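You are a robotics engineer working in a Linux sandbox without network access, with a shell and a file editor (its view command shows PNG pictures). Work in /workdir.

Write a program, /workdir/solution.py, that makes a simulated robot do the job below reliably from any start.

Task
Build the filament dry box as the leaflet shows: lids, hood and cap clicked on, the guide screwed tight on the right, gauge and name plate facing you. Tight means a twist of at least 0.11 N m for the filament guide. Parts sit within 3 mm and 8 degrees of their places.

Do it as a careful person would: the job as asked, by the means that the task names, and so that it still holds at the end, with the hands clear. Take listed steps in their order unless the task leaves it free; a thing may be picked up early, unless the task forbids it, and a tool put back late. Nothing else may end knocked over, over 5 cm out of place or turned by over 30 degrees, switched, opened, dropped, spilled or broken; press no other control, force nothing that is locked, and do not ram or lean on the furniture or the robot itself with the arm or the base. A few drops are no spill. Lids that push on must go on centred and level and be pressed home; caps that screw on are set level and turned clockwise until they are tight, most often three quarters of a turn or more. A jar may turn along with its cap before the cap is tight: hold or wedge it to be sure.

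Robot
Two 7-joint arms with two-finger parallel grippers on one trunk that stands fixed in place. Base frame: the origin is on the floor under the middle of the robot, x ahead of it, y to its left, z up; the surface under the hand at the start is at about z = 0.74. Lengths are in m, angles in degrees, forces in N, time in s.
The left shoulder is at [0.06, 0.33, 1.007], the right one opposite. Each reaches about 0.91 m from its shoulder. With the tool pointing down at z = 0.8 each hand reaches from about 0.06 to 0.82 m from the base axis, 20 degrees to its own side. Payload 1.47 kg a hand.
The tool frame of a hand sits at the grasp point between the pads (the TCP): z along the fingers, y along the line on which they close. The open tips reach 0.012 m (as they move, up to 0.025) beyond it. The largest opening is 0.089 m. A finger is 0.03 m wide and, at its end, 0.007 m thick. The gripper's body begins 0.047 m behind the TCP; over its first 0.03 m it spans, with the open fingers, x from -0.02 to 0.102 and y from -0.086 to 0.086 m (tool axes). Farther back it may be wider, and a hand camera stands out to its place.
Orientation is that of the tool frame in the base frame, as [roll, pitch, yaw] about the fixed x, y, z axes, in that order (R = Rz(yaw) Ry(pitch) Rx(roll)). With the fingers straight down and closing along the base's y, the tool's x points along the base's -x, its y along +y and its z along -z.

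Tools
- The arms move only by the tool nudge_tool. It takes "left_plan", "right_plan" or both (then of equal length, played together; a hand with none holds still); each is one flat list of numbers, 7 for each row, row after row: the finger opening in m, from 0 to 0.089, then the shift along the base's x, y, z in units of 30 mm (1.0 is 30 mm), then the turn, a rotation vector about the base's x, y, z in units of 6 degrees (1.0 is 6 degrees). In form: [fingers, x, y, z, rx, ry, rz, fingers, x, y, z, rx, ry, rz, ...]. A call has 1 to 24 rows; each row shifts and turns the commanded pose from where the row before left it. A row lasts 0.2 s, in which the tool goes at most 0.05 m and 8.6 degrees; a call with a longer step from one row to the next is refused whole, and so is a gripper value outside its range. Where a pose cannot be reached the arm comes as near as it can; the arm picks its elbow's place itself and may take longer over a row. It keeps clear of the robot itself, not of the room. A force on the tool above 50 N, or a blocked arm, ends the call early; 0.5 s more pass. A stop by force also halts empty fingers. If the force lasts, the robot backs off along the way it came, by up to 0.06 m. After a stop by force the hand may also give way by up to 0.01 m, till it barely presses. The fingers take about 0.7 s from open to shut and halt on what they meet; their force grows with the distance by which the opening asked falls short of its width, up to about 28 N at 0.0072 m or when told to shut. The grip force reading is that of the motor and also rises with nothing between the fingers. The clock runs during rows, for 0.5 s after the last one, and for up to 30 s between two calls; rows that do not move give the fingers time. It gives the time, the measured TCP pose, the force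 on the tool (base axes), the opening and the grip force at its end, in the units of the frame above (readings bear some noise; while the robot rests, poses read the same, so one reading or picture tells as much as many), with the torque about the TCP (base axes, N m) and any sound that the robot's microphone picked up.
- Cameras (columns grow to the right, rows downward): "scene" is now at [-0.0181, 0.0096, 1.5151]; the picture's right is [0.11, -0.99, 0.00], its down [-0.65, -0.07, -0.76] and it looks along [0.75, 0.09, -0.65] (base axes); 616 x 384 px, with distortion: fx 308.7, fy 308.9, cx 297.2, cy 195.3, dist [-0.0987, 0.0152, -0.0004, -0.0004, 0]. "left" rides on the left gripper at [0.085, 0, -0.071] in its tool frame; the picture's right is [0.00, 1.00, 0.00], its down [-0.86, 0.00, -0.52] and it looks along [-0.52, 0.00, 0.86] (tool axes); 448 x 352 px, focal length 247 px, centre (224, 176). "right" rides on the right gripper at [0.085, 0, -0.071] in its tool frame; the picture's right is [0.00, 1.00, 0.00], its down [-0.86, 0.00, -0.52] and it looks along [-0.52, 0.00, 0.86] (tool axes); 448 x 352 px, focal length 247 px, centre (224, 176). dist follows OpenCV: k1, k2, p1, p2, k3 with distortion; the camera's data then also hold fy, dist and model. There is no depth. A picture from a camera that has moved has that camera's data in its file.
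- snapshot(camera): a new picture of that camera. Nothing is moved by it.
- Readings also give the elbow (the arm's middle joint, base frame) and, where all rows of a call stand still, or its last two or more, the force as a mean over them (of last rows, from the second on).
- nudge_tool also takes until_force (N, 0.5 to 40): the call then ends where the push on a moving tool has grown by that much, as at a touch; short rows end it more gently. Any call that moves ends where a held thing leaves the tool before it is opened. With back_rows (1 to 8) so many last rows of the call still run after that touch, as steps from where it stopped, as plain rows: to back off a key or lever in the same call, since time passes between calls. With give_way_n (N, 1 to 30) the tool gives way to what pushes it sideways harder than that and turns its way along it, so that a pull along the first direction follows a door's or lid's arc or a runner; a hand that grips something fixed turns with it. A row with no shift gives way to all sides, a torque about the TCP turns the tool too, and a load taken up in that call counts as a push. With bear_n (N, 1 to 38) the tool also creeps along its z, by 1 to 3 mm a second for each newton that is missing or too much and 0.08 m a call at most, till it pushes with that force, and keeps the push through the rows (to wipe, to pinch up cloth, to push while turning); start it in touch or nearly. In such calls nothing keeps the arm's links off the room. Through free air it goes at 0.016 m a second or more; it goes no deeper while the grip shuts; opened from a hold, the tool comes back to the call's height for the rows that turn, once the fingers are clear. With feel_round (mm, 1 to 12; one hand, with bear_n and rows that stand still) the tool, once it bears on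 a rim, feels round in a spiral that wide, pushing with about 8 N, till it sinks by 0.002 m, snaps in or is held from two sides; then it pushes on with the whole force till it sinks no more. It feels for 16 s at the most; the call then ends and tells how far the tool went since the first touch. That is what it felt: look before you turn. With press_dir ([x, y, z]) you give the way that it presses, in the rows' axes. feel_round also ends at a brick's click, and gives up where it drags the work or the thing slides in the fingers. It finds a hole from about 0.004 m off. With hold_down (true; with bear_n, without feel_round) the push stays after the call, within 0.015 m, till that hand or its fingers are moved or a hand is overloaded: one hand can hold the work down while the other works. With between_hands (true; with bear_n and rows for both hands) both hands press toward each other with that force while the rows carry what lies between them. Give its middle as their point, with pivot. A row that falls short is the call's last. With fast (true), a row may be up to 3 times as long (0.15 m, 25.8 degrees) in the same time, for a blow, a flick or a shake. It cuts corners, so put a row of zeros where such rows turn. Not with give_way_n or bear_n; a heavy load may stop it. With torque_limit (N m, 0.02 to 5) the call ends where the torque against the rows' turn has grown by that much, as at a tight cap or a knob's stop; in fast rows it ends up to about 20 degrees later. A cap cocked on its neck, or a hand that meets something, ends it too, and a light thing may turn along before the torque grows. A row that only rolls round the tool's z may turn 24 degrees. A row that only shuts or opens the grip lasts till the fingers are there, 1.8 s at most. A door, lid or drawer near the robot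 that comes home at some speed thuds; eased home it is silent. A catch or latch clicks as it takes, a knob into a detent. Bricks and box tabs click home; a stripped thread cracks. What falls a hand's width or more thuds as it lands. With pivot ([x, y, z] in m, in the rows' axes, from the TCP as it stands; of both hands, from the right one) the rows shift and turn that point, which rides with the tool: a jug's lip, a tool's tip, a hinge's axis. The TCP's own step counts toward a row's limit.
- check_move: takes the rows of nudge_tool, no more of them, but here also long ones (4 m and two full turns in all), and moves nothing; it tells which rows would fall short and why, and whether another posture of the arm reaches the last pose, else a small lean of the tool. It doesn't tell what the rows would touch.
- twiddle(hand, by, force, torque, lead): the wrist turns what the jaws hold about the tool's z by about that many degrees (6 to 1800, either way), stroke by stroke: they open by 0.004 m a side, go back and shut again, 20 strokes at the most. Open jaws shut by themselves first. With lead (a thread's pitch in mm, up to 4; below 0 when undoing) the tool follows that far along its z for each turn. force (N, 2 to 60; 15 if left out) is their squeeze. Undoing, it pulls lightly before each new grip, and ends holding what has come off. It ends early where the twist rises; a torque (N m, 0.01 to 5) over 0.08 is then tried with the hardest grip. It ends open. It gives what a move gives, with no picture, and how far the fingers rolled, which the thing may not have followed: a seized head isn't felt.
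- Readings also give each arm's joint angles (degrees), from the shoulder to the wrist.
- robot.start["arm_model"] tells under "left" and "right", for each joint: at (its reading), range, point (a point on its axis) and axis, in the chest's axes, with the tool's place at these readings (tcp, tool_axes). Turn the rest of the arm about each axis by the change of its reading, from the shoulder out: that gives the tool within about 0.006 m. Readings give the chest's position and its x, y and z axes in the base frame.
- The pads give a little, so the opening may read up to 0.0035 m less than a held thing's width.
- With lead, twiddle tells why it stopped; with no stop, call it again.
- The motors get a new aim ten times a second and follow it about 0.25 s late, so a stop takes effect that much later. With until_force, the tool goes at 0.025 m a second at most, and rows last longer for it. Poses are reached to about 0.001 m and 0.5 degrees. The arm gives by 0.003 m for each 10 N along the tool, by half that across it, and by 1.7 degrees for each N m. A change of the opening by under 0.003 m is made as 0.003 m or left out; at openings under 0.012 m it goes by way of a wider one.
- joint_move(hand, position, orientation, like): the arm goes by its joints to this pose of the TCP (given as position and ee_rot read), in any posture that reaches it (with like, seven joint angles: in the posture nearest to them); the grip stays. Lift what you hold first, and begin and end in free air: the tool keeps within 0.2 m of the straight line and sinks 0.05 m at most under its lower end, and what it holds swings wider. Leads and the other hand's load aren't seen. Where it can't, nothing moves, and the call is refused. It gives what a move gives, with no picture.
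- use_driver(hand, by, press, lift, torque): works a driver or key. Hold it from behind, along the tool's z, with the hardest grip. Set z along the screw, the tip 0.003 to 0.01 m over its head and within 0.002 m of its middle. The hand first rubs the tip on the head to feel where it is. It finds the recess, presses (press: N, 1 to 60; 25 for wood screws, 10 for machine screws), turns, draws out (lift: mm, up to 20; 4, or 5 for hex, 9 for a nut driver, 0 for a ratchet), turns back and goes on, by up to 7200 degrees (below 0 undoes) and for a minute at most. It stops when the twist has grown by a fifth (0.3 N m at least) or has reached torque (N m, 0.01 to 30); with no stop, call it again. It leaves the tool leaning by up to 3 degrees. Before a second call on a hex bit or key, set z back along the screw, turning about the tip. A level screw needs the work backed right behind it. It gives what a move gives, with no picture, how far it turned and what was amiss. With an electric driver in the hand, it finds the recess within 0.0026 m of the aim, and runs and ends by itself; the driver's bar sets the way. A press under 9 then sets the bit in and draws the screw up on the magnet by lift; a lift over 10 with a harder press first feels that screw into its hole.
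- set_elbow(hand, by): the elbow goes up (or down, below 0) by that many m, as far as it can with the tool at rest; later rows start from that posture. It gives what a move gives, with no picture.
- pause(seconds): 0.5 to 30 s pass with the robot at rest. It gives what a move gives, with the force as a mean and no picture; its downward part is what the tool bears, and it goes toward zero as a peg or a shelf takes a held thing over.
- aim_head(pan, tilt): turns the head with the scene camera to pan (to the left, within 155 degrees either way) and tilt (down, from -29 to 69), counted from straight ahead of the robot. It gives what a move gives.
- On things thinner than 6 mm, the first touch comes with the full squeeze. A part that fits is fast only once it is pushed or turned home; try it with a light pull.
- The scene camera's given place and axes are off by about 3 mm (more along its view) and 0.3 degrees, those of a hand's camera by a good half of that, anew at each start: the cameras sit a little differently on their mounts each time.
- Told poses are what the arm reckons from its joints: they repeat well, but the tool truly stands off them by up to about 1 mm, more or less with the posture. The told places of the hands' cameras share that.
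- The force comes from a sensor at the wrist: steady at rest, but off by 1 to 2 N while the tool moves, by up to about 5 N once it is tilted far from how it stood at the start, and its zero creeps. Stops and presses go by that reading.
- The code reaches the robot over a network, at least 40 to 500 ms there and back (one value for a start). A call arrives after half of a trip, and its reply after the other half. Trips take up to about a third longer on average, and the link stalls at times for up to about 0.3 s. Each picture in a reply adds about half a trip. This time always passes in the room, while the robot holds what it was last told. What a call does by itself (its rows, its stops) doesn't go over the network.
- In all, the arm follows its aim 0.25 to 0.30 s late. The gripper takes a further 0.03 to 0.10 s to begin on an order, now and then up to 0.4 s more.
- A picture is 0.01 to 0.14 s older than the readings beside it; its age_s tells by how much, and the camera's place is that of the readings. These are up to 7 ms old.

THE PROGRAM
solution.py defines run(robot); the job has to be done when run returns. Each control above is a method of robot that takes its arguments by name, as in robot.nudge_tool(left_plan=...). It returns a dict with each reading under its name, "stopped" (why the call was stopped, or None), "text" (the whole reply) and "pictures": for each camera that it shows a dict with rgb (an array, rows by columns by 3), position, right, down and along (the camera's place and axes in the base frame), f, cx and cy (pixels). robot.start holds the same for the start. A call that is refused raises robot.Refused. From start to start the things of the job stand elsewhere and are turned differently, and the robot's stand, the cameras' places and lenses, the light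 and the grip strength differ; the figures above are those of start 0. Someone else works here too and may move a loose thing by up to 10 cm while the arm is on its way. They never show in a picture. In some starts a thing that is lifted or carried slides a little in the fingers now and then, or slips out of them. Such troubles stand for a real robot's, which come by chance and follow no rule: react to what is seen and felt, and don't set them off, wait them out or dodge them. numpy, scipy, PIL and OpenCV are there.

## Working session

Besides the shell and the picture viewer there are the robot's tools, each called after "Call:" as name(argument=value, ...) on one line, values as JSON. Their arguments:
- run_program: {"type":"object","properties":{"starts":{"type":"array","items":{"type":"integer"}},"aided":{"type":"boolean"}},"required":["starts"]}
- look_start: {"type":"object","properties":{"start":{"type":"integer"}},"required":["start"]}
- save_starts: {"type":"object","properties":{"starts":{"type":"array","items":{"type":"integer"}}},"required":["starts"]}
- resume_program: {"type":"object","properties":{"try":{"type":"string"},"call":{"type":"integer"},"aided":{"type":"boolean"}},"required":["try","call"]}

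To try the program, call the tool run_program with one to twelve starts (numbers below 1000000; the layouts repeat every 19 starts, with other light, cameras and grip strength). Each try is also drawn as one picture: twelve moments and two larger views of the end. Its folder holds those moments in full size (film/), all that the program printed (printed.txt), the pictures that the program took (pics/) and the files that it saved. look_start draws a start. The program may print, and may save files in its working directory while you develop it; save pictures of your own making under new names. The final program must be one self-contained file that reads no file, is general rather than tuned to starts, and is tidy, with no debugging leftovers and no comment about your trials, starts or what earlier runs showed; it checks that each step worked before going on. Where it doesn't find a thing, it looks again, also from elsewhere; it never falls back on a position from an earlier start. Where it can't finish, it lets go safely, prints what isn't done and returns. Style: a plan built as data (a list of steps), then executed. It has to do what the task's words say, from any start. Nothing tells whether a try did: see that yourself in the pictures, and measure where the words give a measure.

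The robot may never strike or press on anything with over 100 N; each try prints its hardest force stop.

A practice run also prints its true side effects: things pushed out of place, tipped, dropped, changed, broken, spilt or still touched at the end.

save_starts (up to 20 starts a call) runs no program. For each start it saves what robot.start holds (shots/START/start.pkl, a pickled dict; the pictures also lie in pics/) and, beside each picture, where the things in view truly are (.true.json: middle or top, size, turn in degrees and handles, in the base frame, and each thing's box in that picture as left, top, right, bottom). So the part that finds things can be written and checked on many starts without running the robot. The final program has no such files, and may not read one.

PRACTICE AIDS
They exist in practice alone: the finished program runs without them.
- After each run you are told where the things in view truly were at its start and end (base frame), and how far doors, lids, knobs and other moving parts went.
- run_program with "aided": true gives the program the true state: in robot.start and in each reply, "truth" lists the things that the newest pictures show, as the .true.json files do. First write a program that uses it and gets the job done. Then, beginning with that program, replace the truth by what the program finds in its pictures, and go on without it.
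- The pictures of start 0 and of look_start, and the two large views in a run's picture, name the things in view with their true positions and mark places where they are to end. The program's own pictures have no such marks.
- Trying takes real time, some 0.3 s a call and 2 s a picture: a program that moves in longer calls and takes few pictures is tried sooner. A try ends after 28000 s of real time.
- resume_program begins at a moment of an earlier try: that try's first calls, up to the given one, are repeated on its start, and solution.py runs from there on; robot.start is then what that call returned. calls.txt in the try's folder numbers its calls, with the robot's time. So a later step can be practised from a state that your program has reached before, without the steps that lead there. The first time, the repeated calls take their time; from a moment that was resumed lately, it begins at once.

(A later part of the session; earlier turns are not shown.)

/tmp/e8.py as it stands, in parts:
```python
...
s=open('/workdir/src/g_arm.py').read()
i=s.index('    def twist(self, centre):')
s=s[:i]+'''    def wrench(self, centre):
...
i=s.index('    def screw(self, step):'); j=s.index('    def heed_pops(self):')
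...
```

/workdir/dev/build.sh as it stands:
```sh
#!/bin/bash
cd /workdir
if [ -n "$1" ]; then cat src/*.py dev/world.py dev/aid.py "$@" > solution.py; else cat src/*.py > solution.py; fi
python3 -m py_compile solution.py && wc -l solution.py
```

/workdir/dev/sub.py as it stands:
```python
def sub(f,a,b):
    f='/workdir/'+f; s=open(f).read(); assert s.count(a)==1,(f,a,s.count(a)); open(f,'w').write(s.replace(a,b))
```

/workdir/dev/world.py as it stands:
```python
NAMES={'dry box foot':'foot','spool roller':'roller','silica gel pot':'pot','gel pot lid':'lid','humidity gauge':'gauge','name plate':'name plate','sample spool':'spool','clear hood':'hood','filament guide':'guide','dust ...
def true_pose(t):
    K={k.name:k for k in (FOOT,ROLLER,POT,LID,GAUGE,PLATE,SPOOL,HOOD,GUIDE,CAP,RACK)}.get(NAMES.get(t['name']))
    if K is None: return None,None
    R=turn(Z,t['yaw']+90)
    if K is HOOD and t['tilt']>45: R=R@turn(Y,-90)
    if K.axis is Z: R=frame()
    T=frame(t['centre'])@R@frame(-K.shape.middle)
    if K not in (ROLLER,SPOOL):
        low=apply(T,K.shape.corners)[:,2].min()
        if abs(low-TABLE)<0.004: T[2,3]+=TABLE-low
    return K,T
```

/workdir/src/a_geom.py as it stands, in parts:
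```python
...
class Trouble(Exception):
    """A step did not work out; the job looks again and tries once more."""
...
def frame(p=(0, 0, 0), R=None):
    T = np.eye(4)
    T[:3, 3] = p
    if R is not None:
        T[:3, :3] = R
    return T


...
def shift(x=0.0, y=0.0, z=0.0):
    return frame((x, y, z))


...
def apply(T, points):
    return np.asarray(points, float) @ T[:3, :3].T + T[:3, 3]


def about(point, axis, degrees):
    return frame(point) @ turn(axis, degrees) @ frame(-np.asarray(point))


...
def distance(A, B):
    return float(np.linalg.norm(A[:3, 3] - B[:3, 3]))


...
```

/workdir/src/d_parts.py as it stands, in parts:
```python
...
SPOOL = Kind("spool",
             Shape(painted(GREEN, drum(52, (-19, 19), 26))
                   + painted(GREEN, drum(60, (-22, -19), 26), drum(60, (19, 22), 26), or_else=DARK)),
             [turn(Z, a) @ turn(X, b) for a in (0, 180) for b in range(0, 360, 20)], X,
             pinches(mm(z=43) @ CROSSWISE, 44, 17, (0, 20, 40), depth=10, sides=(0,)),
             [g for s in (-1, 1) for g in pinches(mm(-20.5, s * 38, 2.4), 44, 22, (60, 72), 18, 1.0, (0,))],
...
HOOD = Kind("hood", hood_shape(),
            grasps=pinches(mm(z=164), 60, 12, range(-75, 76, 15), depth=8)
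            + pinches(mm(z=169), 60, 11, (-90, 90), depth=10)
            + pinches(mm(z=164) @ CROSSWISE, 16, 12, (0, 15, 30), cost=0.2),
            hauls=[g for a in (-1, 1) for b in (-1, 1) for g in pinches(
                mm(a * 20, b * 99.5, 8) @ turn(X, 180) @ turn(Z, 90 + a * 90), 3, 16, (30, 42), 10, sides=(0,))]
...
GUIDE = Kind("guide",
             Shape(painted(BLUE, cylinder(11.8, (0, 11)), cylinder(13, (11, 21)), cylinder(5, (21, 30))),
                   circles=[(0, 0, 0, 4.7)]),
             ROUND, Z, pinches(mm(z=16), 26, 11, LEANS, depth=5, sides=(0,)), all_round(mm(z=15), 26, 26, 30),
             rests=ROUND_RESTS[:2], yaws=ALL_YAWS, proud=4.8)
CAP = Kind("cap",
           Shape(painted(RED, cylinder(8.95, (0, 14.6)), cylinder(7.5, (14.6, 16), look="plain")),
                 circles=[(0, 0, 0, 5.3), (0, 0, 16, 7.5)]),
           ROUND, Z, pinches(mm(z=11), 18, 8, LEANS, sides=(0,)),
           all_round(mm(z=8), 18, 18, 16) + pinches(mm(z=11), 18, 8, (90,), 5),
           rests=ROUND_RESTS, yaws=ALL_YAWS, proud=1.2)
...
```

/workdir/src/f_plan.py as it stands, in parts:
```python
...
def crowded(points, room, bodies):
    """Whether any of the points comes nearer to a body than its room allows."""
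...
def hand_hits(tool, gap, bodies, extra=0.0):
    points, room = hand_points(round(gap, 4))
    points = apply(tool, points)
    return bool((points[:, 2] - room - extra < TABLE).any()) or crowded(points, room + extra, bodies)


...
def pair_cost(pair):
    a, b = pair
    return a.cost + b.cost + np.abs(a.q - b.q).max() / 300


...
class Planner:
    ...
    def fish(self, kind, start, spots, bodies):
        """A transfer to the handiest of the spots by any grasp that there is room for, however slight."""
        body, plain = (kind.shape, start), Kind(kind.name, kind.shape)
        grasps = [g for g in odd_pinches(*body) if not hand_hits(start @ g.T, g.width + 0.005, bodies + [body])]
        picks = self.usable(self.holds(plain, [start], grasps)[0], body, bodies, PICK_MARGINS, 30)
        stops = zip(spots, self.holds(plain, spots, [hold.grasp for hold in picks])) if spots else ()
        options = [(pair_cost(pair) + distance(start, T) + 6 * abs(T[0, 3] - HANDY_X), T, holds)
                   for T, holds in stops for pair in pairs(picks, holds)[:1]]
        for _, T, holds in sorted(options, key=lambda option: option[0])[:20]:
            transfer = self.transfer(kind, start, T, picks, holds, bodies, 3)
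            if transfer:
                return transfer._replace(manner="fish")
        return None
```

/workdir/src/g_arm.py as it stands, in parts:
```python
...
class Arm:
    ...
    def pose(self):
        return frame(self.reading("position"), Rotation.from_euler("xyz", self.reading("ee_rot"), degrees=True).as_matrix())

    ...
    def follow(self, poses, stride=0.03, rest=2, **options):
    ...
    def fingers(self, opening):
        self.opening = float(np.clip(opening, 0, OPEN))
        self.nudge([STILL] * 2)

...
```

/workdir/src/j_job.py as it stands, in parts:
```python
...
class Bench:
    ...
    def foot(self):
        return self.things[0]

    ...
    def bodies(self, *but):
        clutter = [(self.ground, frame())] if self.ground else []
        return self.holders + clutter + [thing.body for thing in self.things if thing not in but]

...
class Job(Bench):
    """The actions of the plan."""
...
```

```bash
cd /workdir; cp dev/clean_v4.py solution.py; head -75 runs/055_start190/log.txt | cut -c1-185
```

```text
   #335 pause l t797 p [ 380.   499.7 1069.6] F [0.2, -0.3, 0.4] M [0.04, 0.05, 0.0] g 0.0887 0.0   q [-27 -30  -3 130   4  71 -31]
== place pot 335 796.6 cpu 1
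 #335 plan pot NONE cpu 5 [867.4 151.2 755. ]
 #335 plan pot l47 fish w40 c0.8 lean 60/60 open 0.054/0.052 q [ 34  78 -31  50 -46  33 101] to [580.3 299.7 755. ] VIA tilt 90 cpu 9
 #335 plan spool l1 carry w44 c0.1 lean 20/20 open 0.068/0.056 q [  0  43   8  77  16  54 -77] to [750. 350. 800.]  cpu 0
   #336 joint l t814 p [599.5  29.4 980.5] F [0.4, -0.2, 0.5] M [0.03, 0.09, 0.01] g 0.0887 0.2   q [ 28  12   2 108   0  36  -1]
   #337 nudge l t817 p [599.4  25.3 946.2] F [0.3, 0.1, 0.3] M [-0.01, 0.08, -0.01] g 0.0887 0.1   q [ 28  15   2 111   0  30  -1]
 #338 locate foot moved [ 0.5 -0.1  0. ] [ 0.   0.  -0.2] s0.68/0.85 L0.63 err [-0.7 -1.2 -0.2] tilt 0/0 yaw -0.3 
   #339 nudge l t820 p [723.1 220.3 919.5] F [0.3, 0.0, 1.0] M [0.05, 0.11, -0.03] g 0.068 0.1   q [ -4  38  11  76  14  61 -76]
 #340 locate spool moved [-0.8  1.8  0. ] [0. 0. 0.] s0.75/1.00 L0.63 err [-0.7 -0.5  0. ] tilt 90/90 yaw -0.2 
 #340 plan spool l1 carry w44 c0.1 lean 20/20 open 0.068/0.056 q [  0  43   8  77  16  54 -77] to [750. 350. 800.]  cpu 0
   #341 nudge l t822 p [722.1 221.5 920.7] F [0.2, 0.1, 0.9] M [0.03, 0.09, -0.02] g 0.068 0.1   q [ -4  38  11  76  14  61 -76]
   #342 nudge l t826 p [727.5 201.5 863.1] F [0.4, 0.0, 1.2] M [0.06, 0.12, -0.02] g 0.068 0.0   q [ -2  42  11  78  14  53 -76]
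 #343 locate spool moved [0.1 0.3 0. ] [ 0.  0. -0.] s0.74/1.00 L0.64 err [-0.6 -0.2  0. ] tilt 90/90 yaw -0.2 
   #344 nudge l t828 p [728.7 200.7 859.1] F [0.3, 0.1, 0.9] M [0.04, 0.11, -0.02] g 0.068 0.0   q [ -2  43  11  77  14  54 -76]
   #345 nudge l t830 p [728.7 200.7 859.2] F [0.6, -0.1, 1.1] M [0.04, 0.08, -0.01] g 0.0441 27.6   q [ -2  43  11  77  14  54 -76]
   #346 nudge l t833 p [746.4 351.7 869.5] F [0.4, 0.1, -2.0] M [0.0, 0.12, -0.01] g 0.0441 27.8   q [ -2  37  -2  87  19  41 -47]
 #347 held spool moved [-0.2 -0.  -0.2] [ 0.  -0.  -0.2] s0.77/0.93 L0.64 err [-0.5  0.1  0.2] tilt 91/90 yaw -0.5 
   #348 nudge l t835 p [746.5 351.6 869.5] F [0.2, -0.1, -1.9] M [0.03, 0.1, 0.0] g 0.0441 27.9   q [ -3  37  -2  87  19  41 -47]
   #349 pause l t836 p [746.5 351.7 869.6] F [0.3, 0.0, -1.8] M [0.02, 0.11, 0.0] g 0.0441 27.9   q [ -3  37  -2  87  19  41 -47]
   #350 nudge l t839 p [747.6 351.8 853.2] F [0.5, 0.2, -0.9] M [0.01, 0.09, -0.01] g 0.0441 28.0 STOP  q [ -3  38  -2  87  20  39 -48]
   #351 pause l t840 p [747.8 351.8 853.2] F [0.2, 0.3, -1.7] M [0.0, 0.11, -0.01] g 0.0441 27.9   q [ -3  38  -2  87  20  39 -48]
 #351 down left -0.2
   #352 nudge l t841 p [747.8 351.8 853.1] F [0.4, 0.1, 0.6] M [0.0, 0.11, -0.01] g 0.0557 0.1   q [ -3  38  -2  87  20  39 -48]
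   #353 nudge l t843 p [727.9 362.8 914.2] F [0.2, 0.0, 0.5] M [0.02, 0.08, 0.0] g 0.0557 0.1   q [ -4  30  -2  90  18  45 -47]
   #354 pause l t844 p [727.9 362.7 914. ] F [0.2, 0.3, 0.7] M [-0.01, 0.07, -0.02] g 0.0557 0.1   q [ -4  30  -2  90  18  45 -47]
== place pot 354 844.5 cpu 17
 #354 plan pot l47 fish w40 c0.8 lean 60/60 open 0.054/0.052 q [ 34  78 -31  50 -46  33 101] to [580.3 299.7 755. ] VIA tilt 90 cpu 8
   #355 nudge l t854 p [727.3 362.7 979.6] F [0.7, 0.2, 0.2] M [-0.01, 0.14, -0.02] g 0.0557 0.0   q [ -4  27  -3  84  16  54 -44]
   #356 joint l t857 p [807.2 115.3 980.3] F [0.1, -0.3, -0.1] M [0.02, -0.07, 0.08] g 0.0557 0.1   q [ 44  48 -30  71 -45  40  90]
   #357 nudge l t860 p [806.1 114.7 800. ] F [0.4, -0.6, -0.1] M [0.04, -0.03, 0.15] g 0.0528 0.0   q [ 45  66 -35  69 -49  31 108]
 #358 locate pot moved [ 0.5 -1.3  0. ] [ 0.   0.  -3.9] s0.12/1.00 L0.04 err [184.7  72.3 -15. ] tilt 0/90 
the pot is not where it was; looking again
   #359 nudge l t863 p [805.7 114.  865.3] F [0.2, -0.4, -0.2] M [0.03, -0.07, 0.1] g 0.0528 0.0   q [ 46  59 -34  72 -48  33 102]
   #360 nudge l t864 p [805.8 114.6 980. ] F [0.2, -0.5, -0.2] M [0.03, -0.07, 0.11] g 0.0528 0.0   q [ 45  48 -32  71 -45  39  90]
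   #361 joint l t868 p [ 573.8  489.9 1039.9] F [0.2, 0.1, 0.1] M [-0.01, 0.03, 0.01] g 0.0528 0.0   q [-16  -8  -3 125  17  35 -32]
   #362 nudge l t869 p [ 574.1  489.8 1040.2] F [0.3, 0.1, 0.2] M [-0.02, 0.05, 0.0] g 0.0887 0.1   q [-16  -8  -3 125  17  35 -32]
   #364 nudge l t872 p [ 754.2  390.  1039.7] F [0.5, 0.1, 0.5] M [-0.02, 0.09, 0.01] g 0.0887 0.0   q [-7 22  1 89  3 39 -8]
   #366 nudge l t875 p [ 754.5  120.2 1040.1] F [0.1, -0.3, 0.2] M [0.04, 0.02, 0.04] g 0.0887 0.0   q [ 19  29   0  77 -13  45  26]
   #368 joint l t878 p [ 493.9  280.2 1040.3] F [0.2, 0.0, 0.2] M [0.0, 0.03, 0.01] g 0.0887 0.0   q [  5 -29   2 145  -5  34  11]
   #369 nudge l t879 p [ 494.3  279.9 1040.3] F [0.3, -0.1, 0.6] M [0.01, 0.08, 0.02] g 0.0887 0.2   q [  5 -29   2 144  -5  34  11]
   #371 joint l t882 p [ 524.3   51.1 1039.8] F [0.0, 0.0, 0.1] M [0.0, 0.0, 0.01] g 0.0887 0.0   q [ 32  -5   4 120 -26  42  52]
   #372 nudge l t884 p [ 523.6   49.2 1040. ] F [0.3, 0.0, 0.2] M [-0.01, 0.04, 0.02] g 0.0887 0.0   q [ 32  -5   4 120 -27  42  54]
   #374 joint l t888 p [ 380.   500.1 1070. ] F [0.7, 0.2, 0.4] M [-0.02, 0.11, 0.0] g 0.0887 0.1   q [-28 -30  -3 130   4  71 -31]
   #375 nudge r t890 p [ 574.1 -489.2 1039.9] F [-0.2, 0.1, -0.4] M [-0.06, -0.05, 0.01] g 0.0887 0.1   q [-19  -8  -1 125  18  35 -32]
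   #377 nudge r t893 p [ 754.3 -390.5 1039.9] F [-0.7, -0.1, 0.0] M [-0.04, -0.09, 0.02] g 0.0887 0.0   q [-9 22  4 89  2 39 -7]
   #379 nudge r t896 p [ 754.3 -120.  1040. ] F [-0.3, 0.1, -0.1] M [-0.06, -0.03, 0.01] g 0.0887 0.0   q [ 18  29   2  77 -15  46  27]
   #381 joint r t899 p [ 494.6 -279.7 1040.1] F [-0.3, 0.0, 0.1] M [-0.04, -0.04, 0.02] g 0.0887 0.0   q [  5 -29   2 144  -5  34  11]
   #382 nudge r t901 p [ 493.7 -280.7 1040.2] F [-0.9, 0.4, -0.2] M [-0.1, -0.13, -0.02] g 0.0887 0.2   q [  5 -29   2 144  -5  34  11]
   #384 joint r t904 p [ 523.9  -51.  1040.2] F [-0.6, -0.1, 0.2] M [-0.04, -0.06, 0.02] g 0.0887 0.0   q [ 34  -5   2 120 -26  42  53]
   #385 nudge r t906 p [ 523.7  -48.9 1040.3] F [-0.2, -0.1, -0.1] M [-0.04, -0.03, 0.02] g 0.0887 0.0   q [ 34  -5   2 120 -27  42  53]
   #387 joint r t910 p [ 379.5 -500.1 1069.8] F [-0.1, 0.0, 0.1] M [-0.03, -0.01, 0.01] g 0.0887 0.1   q [-28 -30  -3 131   4  71 -31]
 #388 found spool m0 [752.7 348.3 800. ] err [ 0.7 -1.7  0. ] tilt 90/90 yaw 0.3
 #388 found hood m0 [ 719.  -269.4  788.4] err [-1.   1.6 -0.6] tilt 90/90 yaw 0.2
 #388 found lid m0 [514.8 311.1 745.4] err [ 0.8 -0.9  0.4] tilt 0/0
 #388 found lid m0 [513.4 252.5 745.4] err [-0.6 -0.5  0.4] tilt 0/0
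 #388 found lid m0 [484.7 385.4 745.4] err [ 0.7 -0.6  0.4] tilt 0/0
 #388 found guide m0 [ 467.6 -270.1  755. ] err [-2.4 -1.1  0. ] tilt 0/0
 #388 found cap m0 [ 520.7 -263.3  748. ] err [-0.3  0.7  0. ] tilt 0/0
 #388 found name plate m0 [ 470.5 -156.8  752. ] err [-0.5  1.2  0. ] tilt 0/0 yaw -0.1
 #388 found gauge m0 [478.  -16.5 757. ] err [-1.   0.5  1. ] tilt 0/90 yaw -178.6
 #388 stock cpu 65 foot err [-0.9 -1.9 -0.2] tilt 0/0 yaw -0.1 unsure [] MISSING pot
   #389 pause r t941 p [ 379.8 -499.9 1069.9] F [-0.1, -0.1, 0.0] M [-0.02, -0.01, 0.01] g 0.0887 0.1   q [-28 -30  -3 130   4  71 -31]
== place pot 389 941.1 cpu 92
no pot is to be seen; looking again
   #390 nudge l t944 p [ 544.1  519.9 1040.1] F [0.1, 0.0, 0.2] M [0.0, 0.02, 0.02] g 0.0887 0.1   q [-20 -11  -5 127  20  37 -38]
   #392 nudge l t946 p [ 724.1  419.9 1040.1] F [0.1, 0.2, -0.1] M [-0.02, -0.01, 0.01] g 0.0887 0.1   q [-11  16   2  96   6  37 -12]
   #394 nudge l t950 p [ 724.   150.1 1040. ] F [0.2, 0.0, 0.6] M [0.0, 0.06, 0.02] g 0.0887 0.0   q [ 15  21   3  90 -15  41  26]
   #396 joint l t952 p [ 463.7  310.3 1039.9] F [0.5, 0.2, 0.5] M [-0.02, 0.1, 0.01] g 0.0887 0.1   q [  2 -37   1 149  -2  36   5]
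   #397 nudge l t954 p [ 464.7  310.  1039.7] F [0.3, -0.1, 0.4] M [0.01, 0.05, 0.02] g 0.0887 0.0   q [  2 -37   1 149  -2  36   5]
   #399 joint l t956 p [ 494.4   81.2 1040.4] F [0.1, 0.1, 0.3] M [-0.01, 0.04, 0.01] g 0.0887 0.1   q [ 30 -13   5 128 -25  41  50]
   #400 nudge l t959 p [ 493.2   78.7 1040. ] F [0.3, 0.0, 0.3] M [0.0, 0.05, 0.02] g 0.0887 0.0   q [ 30 -13   5 128 -25  42  51]
   #402 joint l t962 p [ 379.7  500.1 1069.6] F [0.4, 0.1, 0.7] M [-0.01, 0.09, 0.0] g 0.0887 0.1   q [-28 -30  -3 130   4  71 -31]
   #403 nudge r t964 p [ 544.  -520.4 1039.7] F [-0.9, -0.2, 0.1] M [-0.03, -0.1, 0.03] g 0.0887 0.0   q [-20 -11  -5 127  19  37 -38]
   #405 nudge r t967 p [ 724.1 -419.6 1039.8] F [-0.8, 0.2, -0.1] M [-0.08, -0.1, -0.01] g 0.0887 0.0   q [-11  16   2  96   6  37 -13]
```

```bash
cd /workdir; ls runs/055_start190/pics | grep png | head -12; ls runs/055_start190/film; python3 - <<'E'
import cv2,glob,numpy as np
fs=sorted(glob.glob('/workdir/runs/055_start190/pics/*.png'))[:6]
ims=[cv2.resize((255*(cv2.imread(f)/255.)**0.7).astype(np.uint8),(448,352)) for f in fs]
cv2.imwrite('/tmp/s.png',np.vstack([np.hstack(ims[:3]),np.hstack(ims[3:6])]))
E
```

```text
385_left.png
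387_left.png
390_left.png
394_left.png
406_left.png
411_left.png
413_left.png
415_left.png
418_left.png
421_left.png
424_right.png
426_right.png
00_136s.png
01_174s.png
02_231s.png
03_321s.png
04_378s.png
05_472s.png
06_582s.png
07_722s.png
08_860s.png
09_983s.png
10_1110s.png
11_1247s.png
```

View /tmp/s.png

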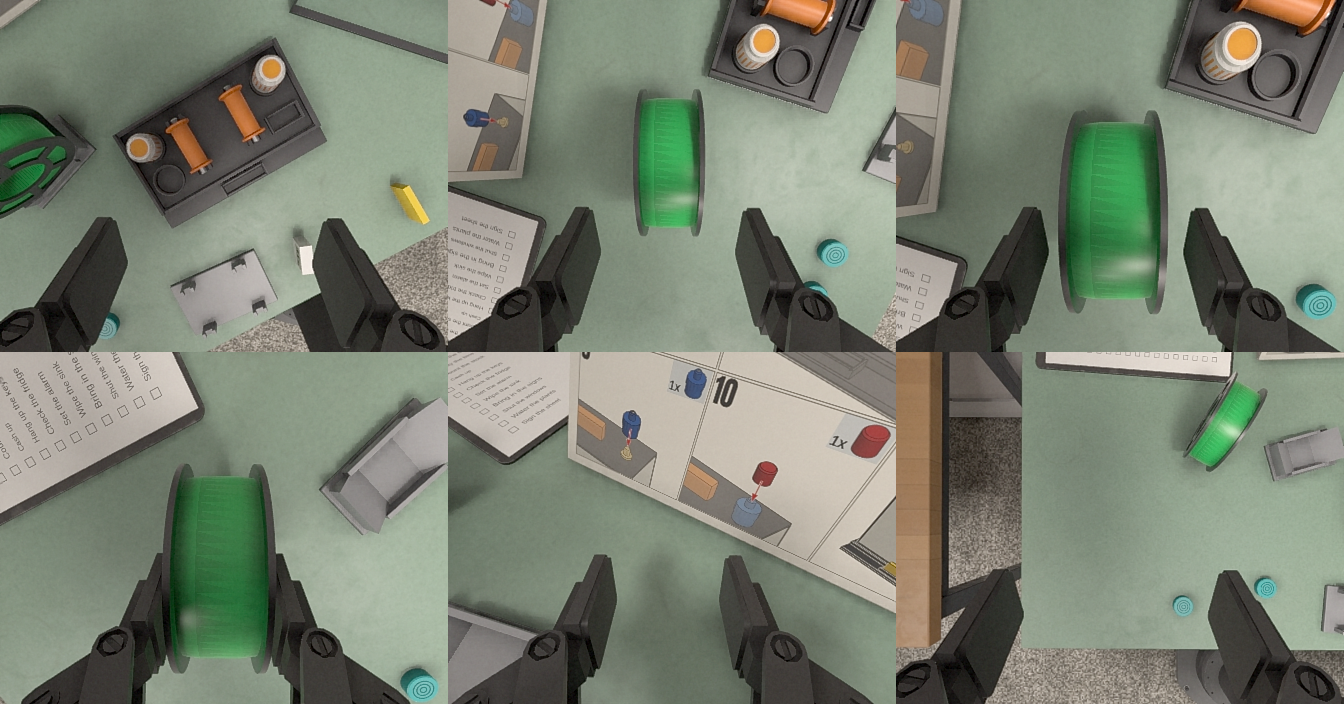

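```bash
cd /workdir; python3 - <<'E'
import cv2,glob,numpy as np
fs=['/workdir/runs/055_start190/film/'+n for n in ('05_472s.png','06_582s.png','07_722s.png')]+[sorted(glob.glob('/workdir/runs/054_start190/film/*'))[-1]]
ims=[cv2.imread(f) for f in fs]; print(ims[0].shape)
ims=[cv2.resize(i[40:290,90:530],None,fx=1.5,fy=1.5) for i in ims]
cv2.imwrite('/tmp/s.png',np.vstack([np.hstack(ims[:2]),np.hstack(ims[2:])]))
E
```

```text
(400, 640, 3)
```

View /tmp/s.png

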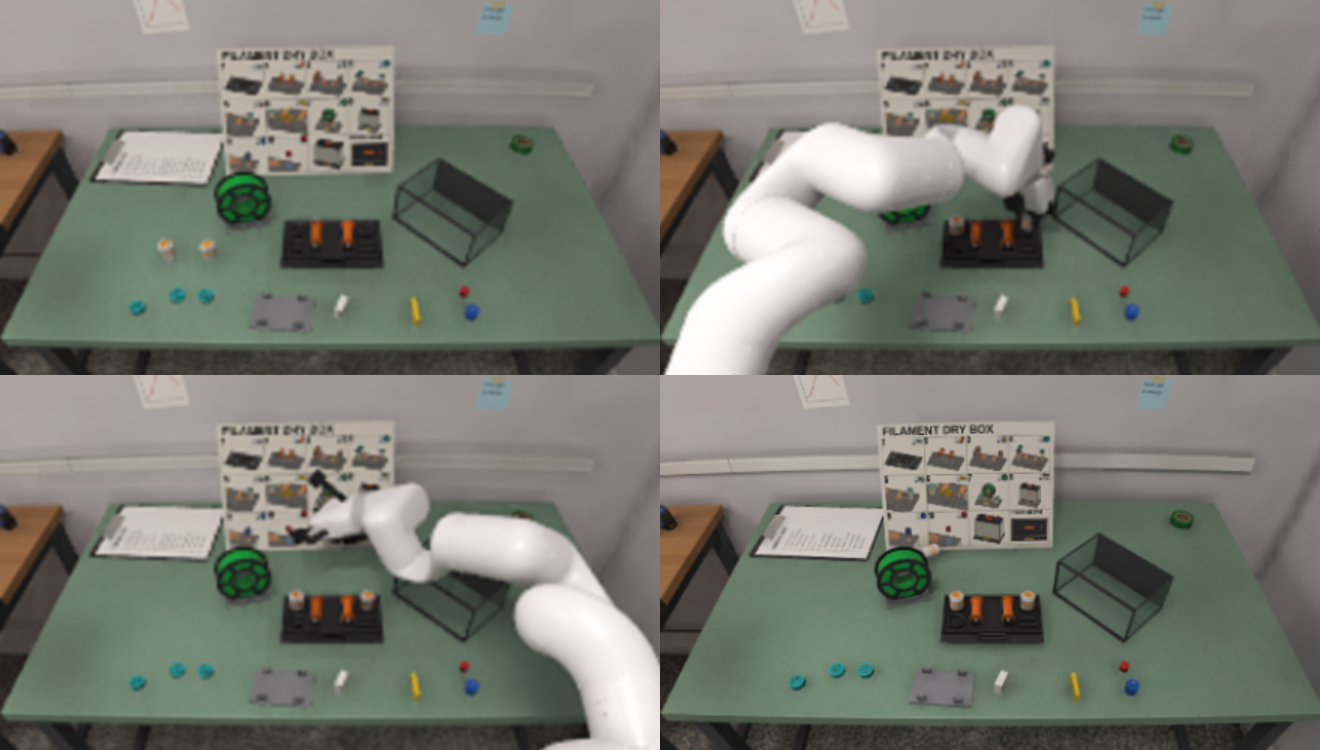

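```bash
cd /workdir; cat > dev/m_drop.py <<'E'

# test: the first time each of some kinds is over its seat, let it fall at an offset instead
OFFS={'roller':[(-0.035,-0.02,0.0,35)],'pot':[(-0.045,-0.05,0.0,0)],'lid':[(-0.03,0.05,0.0,0)],'gauge':[(-0.035,-0.02,0.0,20)],'name plate':[(-0.012,-0.045,0.0,15)]}
_carry=Job.carry
def carry(self,thing,arm,hold,grip):
    todo=OFFS.get(thing.kind.name); near=distance(hold.tool@grip,self.foot.T)<0.11
    _carry(self,thing,arm,hold,grip)
    if todo and near:
        dx,dy,dz,a=todo.pop(0); d=self.foot.T[:3,:3]@[dx,dy,dz]
        T=frame(d)@about(arm.pose[:3,3],Z,a)@arm.pose
        for lift in np.arange(-0.02,0.08,0.004):
            U=shift(z=lift)@T
            if not hand_hits(U,hold.grasp.width+0.012,self.bodies(thing),0.002) and not crowded(apply(U@grip,thing.kind.points),0.006,self.bodies(thing)): break
        up=max(lift,0)+0.02
        arm.follow([shift(z=up)@arm.pose,shift(z=up)@T,U],0.015); arm.fingers(hold.grasp.width+0.012); print('  !!FAKE DROP p [0 0 0]')
        raise Trouble('fake drop')
Job.carry=carry
_left=Job.left
Job.left=lambda self,plan:_left(self,[s for s in plan if s.kind not in (SPOOL,HOOD,GUIDE,CAP) and s.action=='place'])
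E
dev/build.sh dev/m_drop.py
```

```text
2349 solution.py
```

Call:
run_program(starts=[19,22,25,28], aided=true)

```text
start 19: the program ran to its end; ended at 2109 s after 911 calls; force stops 0; side effects: none; picture: runs/056_start19/film.png
truly, at the start (base frame, m): spool roller middle [0.478, 0.131, 0.763], turned -95.0 degrees; spool roller middle [0.473, 0.061, 0.763], turned -95.0 degrees; silica gel pot middle [0.621, 0.263, 0.76], turned 141.0 degrees; silica gel pot middle [0.621, 0.355, 0.76], turned 167.0 degrees; silica gel pot middle [0.776, -0.013, 0.76], turned 50.0 degrees; humidity gauge middle [0.479, -0.017, 0.756], turned 158.0 degrees; name plate middle [0.471, -0.158, 0.752], turned 4.0 degrees; sample spool middle [0.73, 0.197, 0.806], turned -74.0 degrees; gel pot lid middle [0.514, 0.253, 0.745], turned -49.0 degrees; gel pot lid middle [0.514, 0.312, 0.745], turned -88.0 degrees; gel pot lid middle [0.484, 0.386, 0.745], turned -168.0 degrees; clear hood middle [0.72, -0.271, 0.789], turned 43.0 degrees; filament guide middle [0.47, -0.269, 0.755], turned -162.0 degrees; dust cap middle [0.521, -0.264, 0.748], turned -90.0 degrees; roller holder middle [0.476, 0.097, 0.751], turned -95.0 degrees; dry box foot middle [0.65, 0.0, 0.756], turned -90.0 degrees
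truly, at the end (base frame, m): spool roller middle [0.66, -0.034, 0.767], turned -90.0 degrees; spool roller middle [0.66, 0.034, 0.767], turned -90.0 degrees; silica gel pot middle [0.683, 0.077, 0.77], turned 142.0 degrees; silica gel pot middle [0.683, -0.077, 0.77], turned 139.0 degrees; silica gel pot middle [0.638, 0.077, 0.77], turned 22.0 degrees; humidity gauge middle [0.634, -0.075, 0.766], turned -90.0 degrees; name plate middle [0.594, 0.0, 0.762], turned -90.0 degrees; sample spool middle [0.73, 0.197, 0.806], turned -74.0 degrees; gel pot lid middle [0.682, 0.077, 0.791], turned 159.0 degrees; gel pot lid middle [0.683, -0.077, 0.791], turned -133.0 degrees; gel pot lid middle [0.639, 0.077, 0.791], turned 148.0 degrees; clear hood middle [0.72, -0.271, 0.789], turned 43.0 degrees; filament guide middle [0.47, -0.269, 0.755], turned -162.0 degrees; dust cap middle [0.521, -0.264, 0.748], turned -90.0 degrees
LEFT 0

start 22: the program ran to its end; ended at 2082 s after 938 calls; force stops 0; side effects: none; picture: runs/056_start22/film.png
truly, at the start (base frame, m): spool roller middle [0.619, 0.083, 0.763], turned -96.0 degrees; spool roller middle [0.612, 0.013, 0.763], turned -96.0 degrees; silica gel pot middle [0.693, 0.389, 0.76], turned 37.0 degrees; silica gel pot middle [0.571, 0.264, 0.76], turned 90.0 degrees; silica gel pot middle [0.914, 0.306, 0.76], turned -177.0 degrees; humidity gauge middle [0.726, -0.1, 0.756], turned -1.0 degrees; name plate middle [0.549, -0.077, 0.752], turned -45.0 degrees; sample spool middle [0.741, 0.252, 0.806], turned -111.0 degrees; gel pot lid middle [0.6, 0.197, 0.745], turned 40.0 degrees; gel pot lid middle [0.655, 0.287, 0.745], turned 107.0 degrees; gel pot lid middle [0.601, 0.353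, 0.745], turned -141.0 degrees; clear hood middle [0.762, -0.288, 0.789], turned -21.0 degrees; filament guide middle [0.603, -0.152, 0.755], turned -41.0 degrees; dust cap middle [0.559, -0.221, 0.748], turned 19.0 degrees; roller holder middle [0.615, 0.049, 0.751], turned -96.0 degrees; dry box foot middle [0.75, 0.05, 0.756], turned -90.0 degrees
truly, at the end (base frame, m): spool roller middle [0.76, 0.084, 0.767], turned -90.0 degrees; spool roller middle [0.761, 0.015, 0.767], turned -90.0 degrees; silica gel pot middle [0.738, 0.127, 0.77], turned 37.0 degrees; silica gel pot middle [0.782, -0.028, 0.77], turned 59.0 degrees; silica gel pot middle [0.782, 0.127, 0.77], turned 152.0 degrees; humidity gauge middle [0.734, -0.025, 0.766], turned -90.0 degrees; name plate middle [0.694, 0.05, 0.762], turned -90.0 degrees; sample spool middle [0.654, 0.353, 0.8], turned -120.0 degrees; gel pot lid middle [0.738, 0.127, 0.791], turned 98.0 degrees; gel pot lid middle [0.783, 0.127, 0.791], turned 62.0 degrees; gel pot lid middle [0.782, -0.028, 0.791], turned -171.0 degrees; clear hood middle [0.762, -0.288, 0.789], turned -21.0 degrees; filament guide middle [0.603, -0.152, 0.755], turned -41.0 degrees; dust cap middle [0.559, -0.221, 0.748], turned 19.0 degrees
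LEFT 0

start 25: the program ran to its end; ended at 2190 s after 815 calls; force stops 0; side effects: none; picture: runs/056_start25/film.png
truly, at the start (base frame, m): spool roller middle [0.489, 0.006, 0.763], turned -96.0 degrees; spool roller middle [0.481, -0.063, 0.763], turned -96.0 degrees; silica gel pot middle [0.552, 0.265, 0.76], turned -161.0 degrees; silica gel pot middle [0.831, 0.059, 0.76], turned 22.0 degrees; silica gel pot middle [0.574, 0.11, 0.76], turned -20.0 degrees; humidity gauge middle [0.464, -0.172, 0.756], turned -168.0 degrees; name plate middle [0.51, -0.135, 0.752], turned 171.0 degrees; sample spool middle [0.662, 0.2, 0.806], turned -87.0 degrees; gel pot lid middle [0.517, 0.091, 0.745], turned 104.0 degrees; gel pot lid middle [0.579, 0.198, 0.745], turned -173.0 degrees; gel pot lid middle [0.486, 0.296, 0.745], turned -152.0 degrees; clear hood middle [0.729, -0.308, 0.789], turned 159.0 degrees; filament guide middle [0.537, -0.191, 0.755], turned 107.0 degrees; dust cap middle [0.535, -0.274, 0.748], turned 13.0 degrees; spool holder middle [0.662, 0.2, 0.753], turned -87.0 degrees; roller holder middle [0.485, -0.028, 0.751], turned -96.0 degrees
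truly, at the end (base frame, m): spool roller middle [0.661, -0.016, 0.767], turned -90.0 degrees; spool roller middle [0.66, -0.085, 0.767], turned -90.0 degrees; silica gel pot middle [0.638, 0.027, 0.77], turned 153.0 degrees; silica gel pot middle [0.682, -0.127, 0.77], turned 6.0 degrees; silica gel pot middle [0.682, 0.027, 0.77], turned -11.0 degrees; humidity gauge middle [0.634, -0.125, 0.766], turned -90.0 degrees; name plate middle [0.593, -0.051, 0.762], turned -90.0 degrees; sample spool middle [0.662, 0.2, 0.806], turned -87.0 degrees; gel pot lid middle [0.682, 0.027, 0.791], turned -57.0 degrees; gel pot lid middle [0.683, -0.127, 0.791], turned 142.0 degrees; gel pot lid middle [0.639, 0.027, 0.791], turned 176.0 degrees; clear hood middle [0.729, -0.308, 0.789], turned 159.0 degrees; filament guide middle [0.535, -0.193, 0.755], turned 106.0 degrees; dust cap middle [0.535, -0.274, 0.748], turned 13.0 degrees
LEFT 0

start 28: the program ran to its end; ended at 1981 s after 862 calls; force stops 0; side effects: none; picture: runs/056_start28/film.png
truly, at the start (base frame, m): spool roller middle [0.486, 0.006, 0.763], turned -87.0 degrees; spool roller middle [0.49, -0.064, 0.763], turned -87.0 degrees; silica gel pot middle [0.6, -0.127, 0.76], turned 174.0 degrees; silica gel pot middle [0.537, 0.157, 0.76], turned -5.0 degrees; humidity gauge middle [0.497, -0.126, 0.756], turned 38.0 degrees; name plate middle [0.558, -0.196, 0.752], turned -10.0 degrees; sample spool middle [0.657, 0.248, 0.806], turned -89.0 degrees; gel pot lid middle [0.471, 0.175, 0.745], turned -141.0 degrees; gel pot lid middle [0.547, 0.308, 0.745], turned 88.0 degrees; gel pot lid middle [0.598, 0.469, 0.745], turned -71.0 degrees; clear hood middle [0.73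, -0.185, 0.789], turned 92.0 degrees; filament guide middle [0.559, -0.277, 0.755], turned -101.0 degrees; dust cap middle [0.66, -0.346, 0.748], turned -36.0 degrees; spool holder middle [0.657, 0.248, 0.753], turned -89.0 degrees; roller holder middle [0.488, -0.029, 0.751], turned -87.0 degrees; dry box foot middle [0.65, 0.05, 0.756], turned -90.0 degrees
truly, at the end (base frame, m): spool roller middle [0.66, 0.084, 0.767], turned -90.0 degrees; spool roller middle [0.66, 0.016, 0.767], turned -90.0 degrees; silica gel pot middle [0.682, -0.028, 0.77], turned 174.0 degrees; silica gel pot middle [0.639, 0.127, 0.77], turned 82.0 degrees; silica gel pot middle [0.682, 0.127, 0.77], turned -140.0 degrees; humidity gauge middle [0.634, -0.025, 0.766], turned -90.0 degrees; name plate middle [0.594, 0.05, 0.762], turned -90.0 degrees; sample spool middle [0.701, 0.45, 0.8], turned -90.0 degrees; gel pot lid middle [0.682, 0.127, 0.791], turned 118.0 degrees; gel pot lid middle [0.682, -0.028, 0.791], turned 58.0 degrees; gel pot lid middle [0.639, 0.127, 0.791], turned -131.0 degrees; clear hood middle [0.73, -0.185, 0.789], turned 92.0 degrees; filament guide middle [0.559, -0.277, 0.755], turned -101.0 degrees; dust cap middle [0.66, -0.346, 0.748], turned -36.0 degrees
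LEFT 0
```

```bash
cd /workdir; cp dev/clean_v4.py solution.py; for d in runs/056_*; do echo $d; grep -E "FAKE|looking again| fish | NONE |plan spool|Error" $d/log.txt | grep -v "fake drop" | sed -E 's/ q \[[^]]*\]//; s/ +/ /g' | cut -c1-120 | awk '{k=$2 $3 $4 $5; if(k!=p) print; p=k}'; done
```

```text
runs/056_start19
 !!FAKE DROP p [0 0 0]
 #177 plan pot r47 fish w30 c1.9 lean 0/0 open 0.054/0.042 to [ 569.7 -401.5 755. ] VIA tilt 90 cpu 10
 #182 plan pot NONE cpu 9 [660.1 15.6 755. ]
no way to bring the pot to its place; looking again
 #272 plan pot l47 fish w30 c2.2 lean 0/0 open 0.054/0.042 to [583.5 210.9 755. ] VIA tilt 90 cpu 9
 !!FAKE DROP p [0 0 0]
runs/056_start22
 !!FAKE DROP p [0 0 0]
 #93 plan roller l20 fish w68 c0.6 lean 15/15 open 0.089/0.080 to [600. 450. 755.] VIA tilt 2 cpu 15
 !!FAKE DROP p [0 0 0]
 #383 plan lid NONE cpu 9 [744.5 178.2 745.4]
 #427 plan spool l1 carry w44 c0.1 lean 20/20 open 0.068/0.056 to [650. 350. 800.] cpu 0
 !!FAKE DROP p [0 0 0]
 #603 plan gauge r104 fish w34 c1.2 lean 30/30 open 0.058/0.046 to [550. 200. 772.] VIA tilt 180 cpu 12
 !!FAKE DROP p [0 0 0]
runs/056_start25
 !!FAKE DROP p [0 0 0]
 #87 plan roller r20 fish w68 c0.6 lean 16/16 open 0.089/0.080 to [ 550. -550. 756.9] VIA tilt 6 cpu 20
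 !!FAKE DROP p [0 0 0]
the lid is not where it was; looking again
 !!FAKE DROP p [0 0 0]
 #614 plan gauge r104 fish w34 c1.2 lean 0/0 open 0.058/0.046 to [ 587.7 -489.8 747. ] VIA tilt 90 cpu 9
 !!FAKE DROP p [0 0 0]
runs/056_start28
 !!FAKE DROP p [0 0 0]
the hand met something on its way to the roller; looking again
 !!FAKE DROP p [0 0 0]
 #321 plan pot NONE cpu 14 [719.9 279.9 759.8]
 #321 plan spool l0 carry w44 c0.2 lean 0/0 open 0.068/0.056 to [700. 450. 800.] cpu 0
 !!FAKE DROP p [0 0 0]
 #416 plan lid l39 fish w31 c0.7 lean 0/0 open 0.055/0.043 to [500. 100. 750.9] VIA tilt 180 cpu 6
 !!FAKE DROP p [0 0 0]
the right arm refused a move: it found no way there; nothing moved; looking again
```

```bash
cd /workdir; grep -B9 -A3 "refused a move" runs/056_start28/log.txt | cut -c1-190; echo; grep -B8 "met something" runs/056_start28/log.txt | cut -c1-190; echo; grep -B5 "lid is not where" runs/056_start25/log.txt | cut -c1-190; for d in runs/056_*; do awk '/g 0\.0[0-6][0-9]* (1[5-9]|2[0-9]|3[0-9])\./ && /joint/' $d/log.txt | cut -c1-170; done
```

```text
   #786 nudge r t1801 p [449.4 138.2 797.4] F [1.1, -1.6, -0.3] M [0.16, 0.09, 0.17] g 0.062 0.1   q [  -3   47   50  114   92   18 -152]
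 #786 examine name plate
   #787 nudge r t1802 p [449.8 138.4 980.3] F [1.0, -1.5, -0.5] M [0.19, 0.08, 0.15] g 0.062 0.1   q [ -10   17   56  119   77   30 -115]
   #788 joint r t1806 p [421.3 163.4 980.3] F [0.8, -1.5, -0.9] M [0.25, 0.09, 0.12] g 0.062 0.0   q [ 48  11   5 109   3  36 -10]
   #789 nudge r t1808 p [421.3 163.  814.3] F [0.8, -1.4, -0.8] M [0.24, 0.1, 0.12] g 0.0889 0.1   q [ 48  27   6 117   2  12 -10]
   #791 nudge r t1814 p [450.  198.6 833.5] F [0.7, -1.3, -0.9] M [0.23, 0.1, 0.07] g 0.0889 0.0   q [ 64  35 -15  97  43  36 110]
   #792 nudge r t1815 p [450.1 198.6 833.6] F [0.5, -1.4, -0.7] M [0.23, 0.08, 0.06] g 0.0889 0.0   q [ 64  35 -15  97  43  36 110]
   #794 nudge r t1817 p [450.5 197.9 980.7] F [0.8, -1.3, -0.9] M [0.23, 0.11, 0.08] g 0.0889 0.1   q [ 66  24 -21  90  31  52 122]
   #796 joint r t1821 p [ 380.1 -499.7 1069.4] F [0.8, -1.1, -0.9] M [0.16, 0.11, 0.06] g 0.0889 0.0   q [-28 -30  -3 130   4  71 -31]
the right arm refused a move: it found no way there; nothing moved; looking again
   #798 nudge l t1823 p [ 584.1  560.1 1040.2] F [0.9, 0.4, -0.6] M [-0.02, 0.1, -0.05] g 0.0889 0.0   q [-21   0  -6 116  22  39 -42]
   #800 nudge l t1827 p [ 763.8  460.4 1039.8] F [0.7, 0.3, -0.6] M [0.01, 0.07, -0.05] g 0.0889 0.1   q [-10  26  -2  82  11  42 -18]
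   #802 nudge l t1830 p [ 763.6  190.2 1040.4] F [1.0, 0.2, -0.5] M [0.01, 0.11, -0.03] g 0.0889 0.1   q [16 26 -5 82 -7 42 17]

   #85 nudge l t201 p [628.4  75.3 979.2] F [0.4, 0.6, -0.6] M [-0.09, 0.04, -0.02] g 0.0889 0.0   q [ 19  27   2  81  11  69 107]
   #86 joint l t204 p [ 380.1  500.2 1070.3] F [0.1, -0.3, 0.4] M [0.04, 0.02, -0.01] g 0.0889 0.1   q [-28 -30  -3 130   4  71 -31]
   #87 joint r t206 p [615.9  22.5 979.9] F [0.7, -0.4, 0.0] M [0.06, 0.08, 0.04] g 0.0889 0.0   q [17 22 14 94 16 44  3]
   #88 nudge r t208 p [616.4  20.1 847. ] F [0.7, -0.3, -0.3] M [0.06, 0.09, 0.05] g 0.0281 0.1   q [ 16  33  15 102  18  27  -3]
 #89 locate roller moved [-0.1 -0.6  0. ] [ 0.  -0.  -0.8] s0.56/1.00 L0.65 err [-0.8 -1.   0.7] tilt 83/97 yaw 5.1 
 #89 plan roller r16 carry w20 c0.8 lean 26/32 open 0.025/0.032 q [20 43 13 96 18 22 -2] to [660.2  84.1 767. ]  cpu 3
   #90 nudge r t213 p [615.6  21.1 846.9] F [0.9, -0.4, -0.4] M [0.07, 0.12, 0.07] g 0.025 0.1   q [ 17  32  15 103  18  26  -3]
   #91 nudge r t217 p [627.4  43.6 795.7] F [0.9, -0.6, 0.5] M [0.0, 0.08, 0.05] g 0.025 0.3 STOP  q [19 42 14 97 17 22 -2]
the hand met something on its way to the roller; looking again

   #401 nudge l t1095 p [524.2 192.2 980.5] F [-0.8, 1.2, 0.7] M [-0.13, -0.15, 0.13] g 0.0429 0.0   q [ -21   15   25  101   26   82 -123]
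   #402 joint l t1098 p [ 379.8  500.6 1069.8] F [0.2, -0.6, -0.1] M [0.06, 0.0, 0.01] g 0.0429 0.1   q [-28 -30  -3 130   4  71 -31]
   #403 joint r t1101 p [471.4  96.8 979.8] F [0.8, 0.9, -0.5] M [-0.05, 0.1, 0.03] g 0.0889 0.0   q [ 15   7  30 120  10  26 -23]
   #404 nudge r t1105 p [469.5  98.7 827. ] F [0.9, 0.7, -0.2] M [-0.05, 0.11, 0.04] g 0.0548 0.1   q [ 23  25  23 126   1   3 -20]
 #405 locate lid moved [-2.8 -7.5  0. ] [-0.   0.  12.6] s0.36/1.00 L0.05  
the lid is not where it was; looking again
```

```bash
cd /workdir; python3 - <<'E'
exec(open('/workdir/dev/sub.py').read())
sub('src/f_plan.py','pair_cost(pair) + distance(start, T) + 6','pair_cost(pair) + 2 * distance(start, T) + 6')
E
cat > dev/m_joint.py <<'E'

# test: small parts always go over by the joints
_carry=Job.carry
def carry(self,thing,arm,hold,grip):
    if not thing.kind.large: self.planner.carry=lambda *a:None
    try: _carry(self,thing,arm,hold,grip)
    finally: self.planner.__dict__.pop('carry',None)
Job.carry=carry
E
dev/build.sh dev/m_joint.py
```

```text
2338 solution.py
```

Call:
run_program(starts=[20,186], aided=true)

```text
start 20: the program ran to its end; ended at 1374 s after 711 calls; force stops 0; side effects: none; picture: runs/057_start20/film.png
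truly, at the start (base frame, m): spool roller middle [0.669, -0.003, 0.763], turned -87.0 degrees; spool roller middle [0.673, -0.073, 0.763], turned -87.0 degrees; silica gel pot middle [0.609, 0.086, 0.76], turned -112.0 degrees; silica gel pot middle [0.617, 0.255, 0.76], turned -105.0 degrees; silica gel pot middle [0.773, 0.286, 0.76], turned -153.0 degrees; humidity gauge middle [0.634, -0.16, 0.756], turned 59.0 degrees; name plate middle [0.746, -0.262, 0.752], turned 160.0 degrees; sample spool middle [0.768, 0.134, 0.806], turned -110.0 degrees; gel pot lid middle [0.596, 0.031, 0.745], turned 177.0 degrees; gel pot lid middle [0.69, 0.097, 0.745], turned -176.0 degrees; gel pot lid middle [0.62, 0.144, 0.745], turned 84.0 degrees; clear hood middle [0.857, -0.373, 0.826], turned -97.0 degrees; filament guide middle [0.666, -0.244, 0.755], turned 90.0 degrees; dust cap middle [0.647, -0.289, 0.748], turned -105.0 degrees; roller holder middle [0.671, -0.037, 0.751], turned -87.0 degrees; spool holder middle [0.768, 0.134, 0.753], turned -110.0 degrees
truly, at the end (base frame, m): spool roller middle [0.807, -0.136, 0.767], turned -91.0 degrees; spool roller middle [0.809, -0.067, 0.767], turned -91.0 degrees; silica gel pot middle [0.832, -0.025, 0.77], turned -131.0 degrees; silica gel pot middle [0.788, -0.024, 0.77], turned -137.0 degrees; silica gel pot middle [0.829, -0.179, 0.77], turned 175.0 degrees; humidity gauge middle [0.782, -0.176, 0.766], turned -90.0 degrees; name plate middle [0.743, -0.1, 0.762], turned -91.0 degrees; sample spool middle [0.807, -0.101, 0.827], turned -91.0 degrees; gel pot lid middle [0.829, -0.179, 0.79], turned 161.0 degrees; gel pot lid middle [0.832, -0.024, 0.79], turned 167.0 degrees; gel pot lid middle [0.788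, -0.024, 0.79], turned 67.0 degrees; clear hood middle [0.809, -0.101, 0.836], turned -91.0 degrees; filament guide middle [0.807, -0.173, 0.917], turned 89.0 degrees; dust cap middle [0.807, -0.173, 0.932], turned -76.0 degrees
LEFT 0

start 186: the program ran to its end; ended at 1181 s after 721 calls; force stops 0; side effects: none; picture: runs/057_start186/film.png
truly, at the start (base frame, m): spool roller middle [0.525, -0.145, 0.763], turned -93.0 degrees; spool roller middle [0.521, -0.215, 0.763], turned -93.0 degrees; silica gel pot middle [0.814, 0.253, 0.76], turned -34.0 degrees; silica gel pot middle [0.585, 0.131, 0.76], turned -74.0 degrees; silica gel pot middle [0.687, 0.281, 0.76], turned -176.0 degrees; humidity gauge middle [0.593, -0.229, 0.756], turned -104.0 degrees; name plate middle [0.55, -0.284, 0.752], turned -117.0 degrees; sample spool middle [0.826, 0.093, 0.806], turned -61.0 degrees; gel pot lid middle [0.558, 0.073, 0.745], turned -20.0 degrees; gel pot lid middle [0.674, 0.102, 0.745], turned -45.0 degrees; gel pot lid middle [0.551, 0.189, 0.745], turned -89.0 degrees; clear hood middle [0.76, -0.362, 0.789], turned -68.0 degrees; filament guide middle [0.551, -0.342, 0.755], turned -26.0 degrees; dust cap middle [0.713, -0.572, 0.748], turned 15.0 degrees; roller holder middle [0.523, -0.179, 0.751], turned -93.0 degrees; dry box foot middle [0.7, -0.1, 0.756], turned -90.0 degrees
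truly, at the end (base frame, m): spool roller middle [0.709, -0.066, 0.767], turned -90.0 degrees; spool roller middle [0.709, -0.135, 0.767], turned -90.0 degrees; silica gel pot middle [0.731, -0.178, 0.77], turned -65.0 degrees; silica gel pot middle [0.732, -0.024, 0.77], turned -89.0 degrees; silica gel pot middle [0.688, -0.024, 0.77], turned 154.0 degrees; humidity gauge middle [0.684, -0.176, 0.766], turned -91.0 degrees; name plate middle [0.644, -0.101, 0.762], turned -90.0 degrees; sample spool middle [0.71, -0.101, 0.827], turned -90.0 degrees; gel pot lid middle [0.731, -0.178, 0.79], turned -50.0 degrees; gel pot lid middle [0.732, -0.024, 0.79], turned -45.0 degrees; gel pot lid middle [0.688, -0.024, 0.79], turned -105.0 degrees; clear hood middle [0.71, -0.101, 0.836], turned -90.0 degrees; filament guide middle [0.709, -0.173, 0.917], turned -11.0 degrees; dust cap middle [0.709, -0.173, 0.932], turned 45.0 degrees
LEFT 0
```

```bash
cd /workdir; cp dev/clean_v4.py solution.py; N=30 python3 dev/summ.py 057 | grep -v ERR | cut -c1-170; grep -hE "clicked|tight|home" runs/057_*/log.txt
```

```text
057_start20 L1 calls 711 t 1373 snaps 5
057_start186 L15 calls 721 t 1181 snaps 5
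     #295 held name plate moved [-0.8 0. -3. ] [0. 2.3 0. ] s0.87/0.75 L0.64 err [-0.6 0.9 0.9] tilt 0/2 yaw 0.3 S
     [place spool] #333 down left 3.7
     #335 held spool moved [-0.3 1.2 -4.4] [ 1.4 0.3 -0.2] s0.64/0.93 L0.59 err [-0.2 1.1 -0.4] tilt 89/91 yaw -0.
     #356 held hood moved [ 0.1 -9.6 0.4] [-3.5 -0.1 -0.1] s0.84/0.71 L0.61 err [0.2 1.1 0. ] tilt 4/3 yaw -0.2 SL
the lid clicked
the lid clicked
the lid clicked
the hood clicked
the guide is tight at 0.35 N m
the cap clicked
the lid clicked
the lid clicked
the lid clicked
the hood clicked
the guide is tight at 0.29 N m
the cap clicked
```

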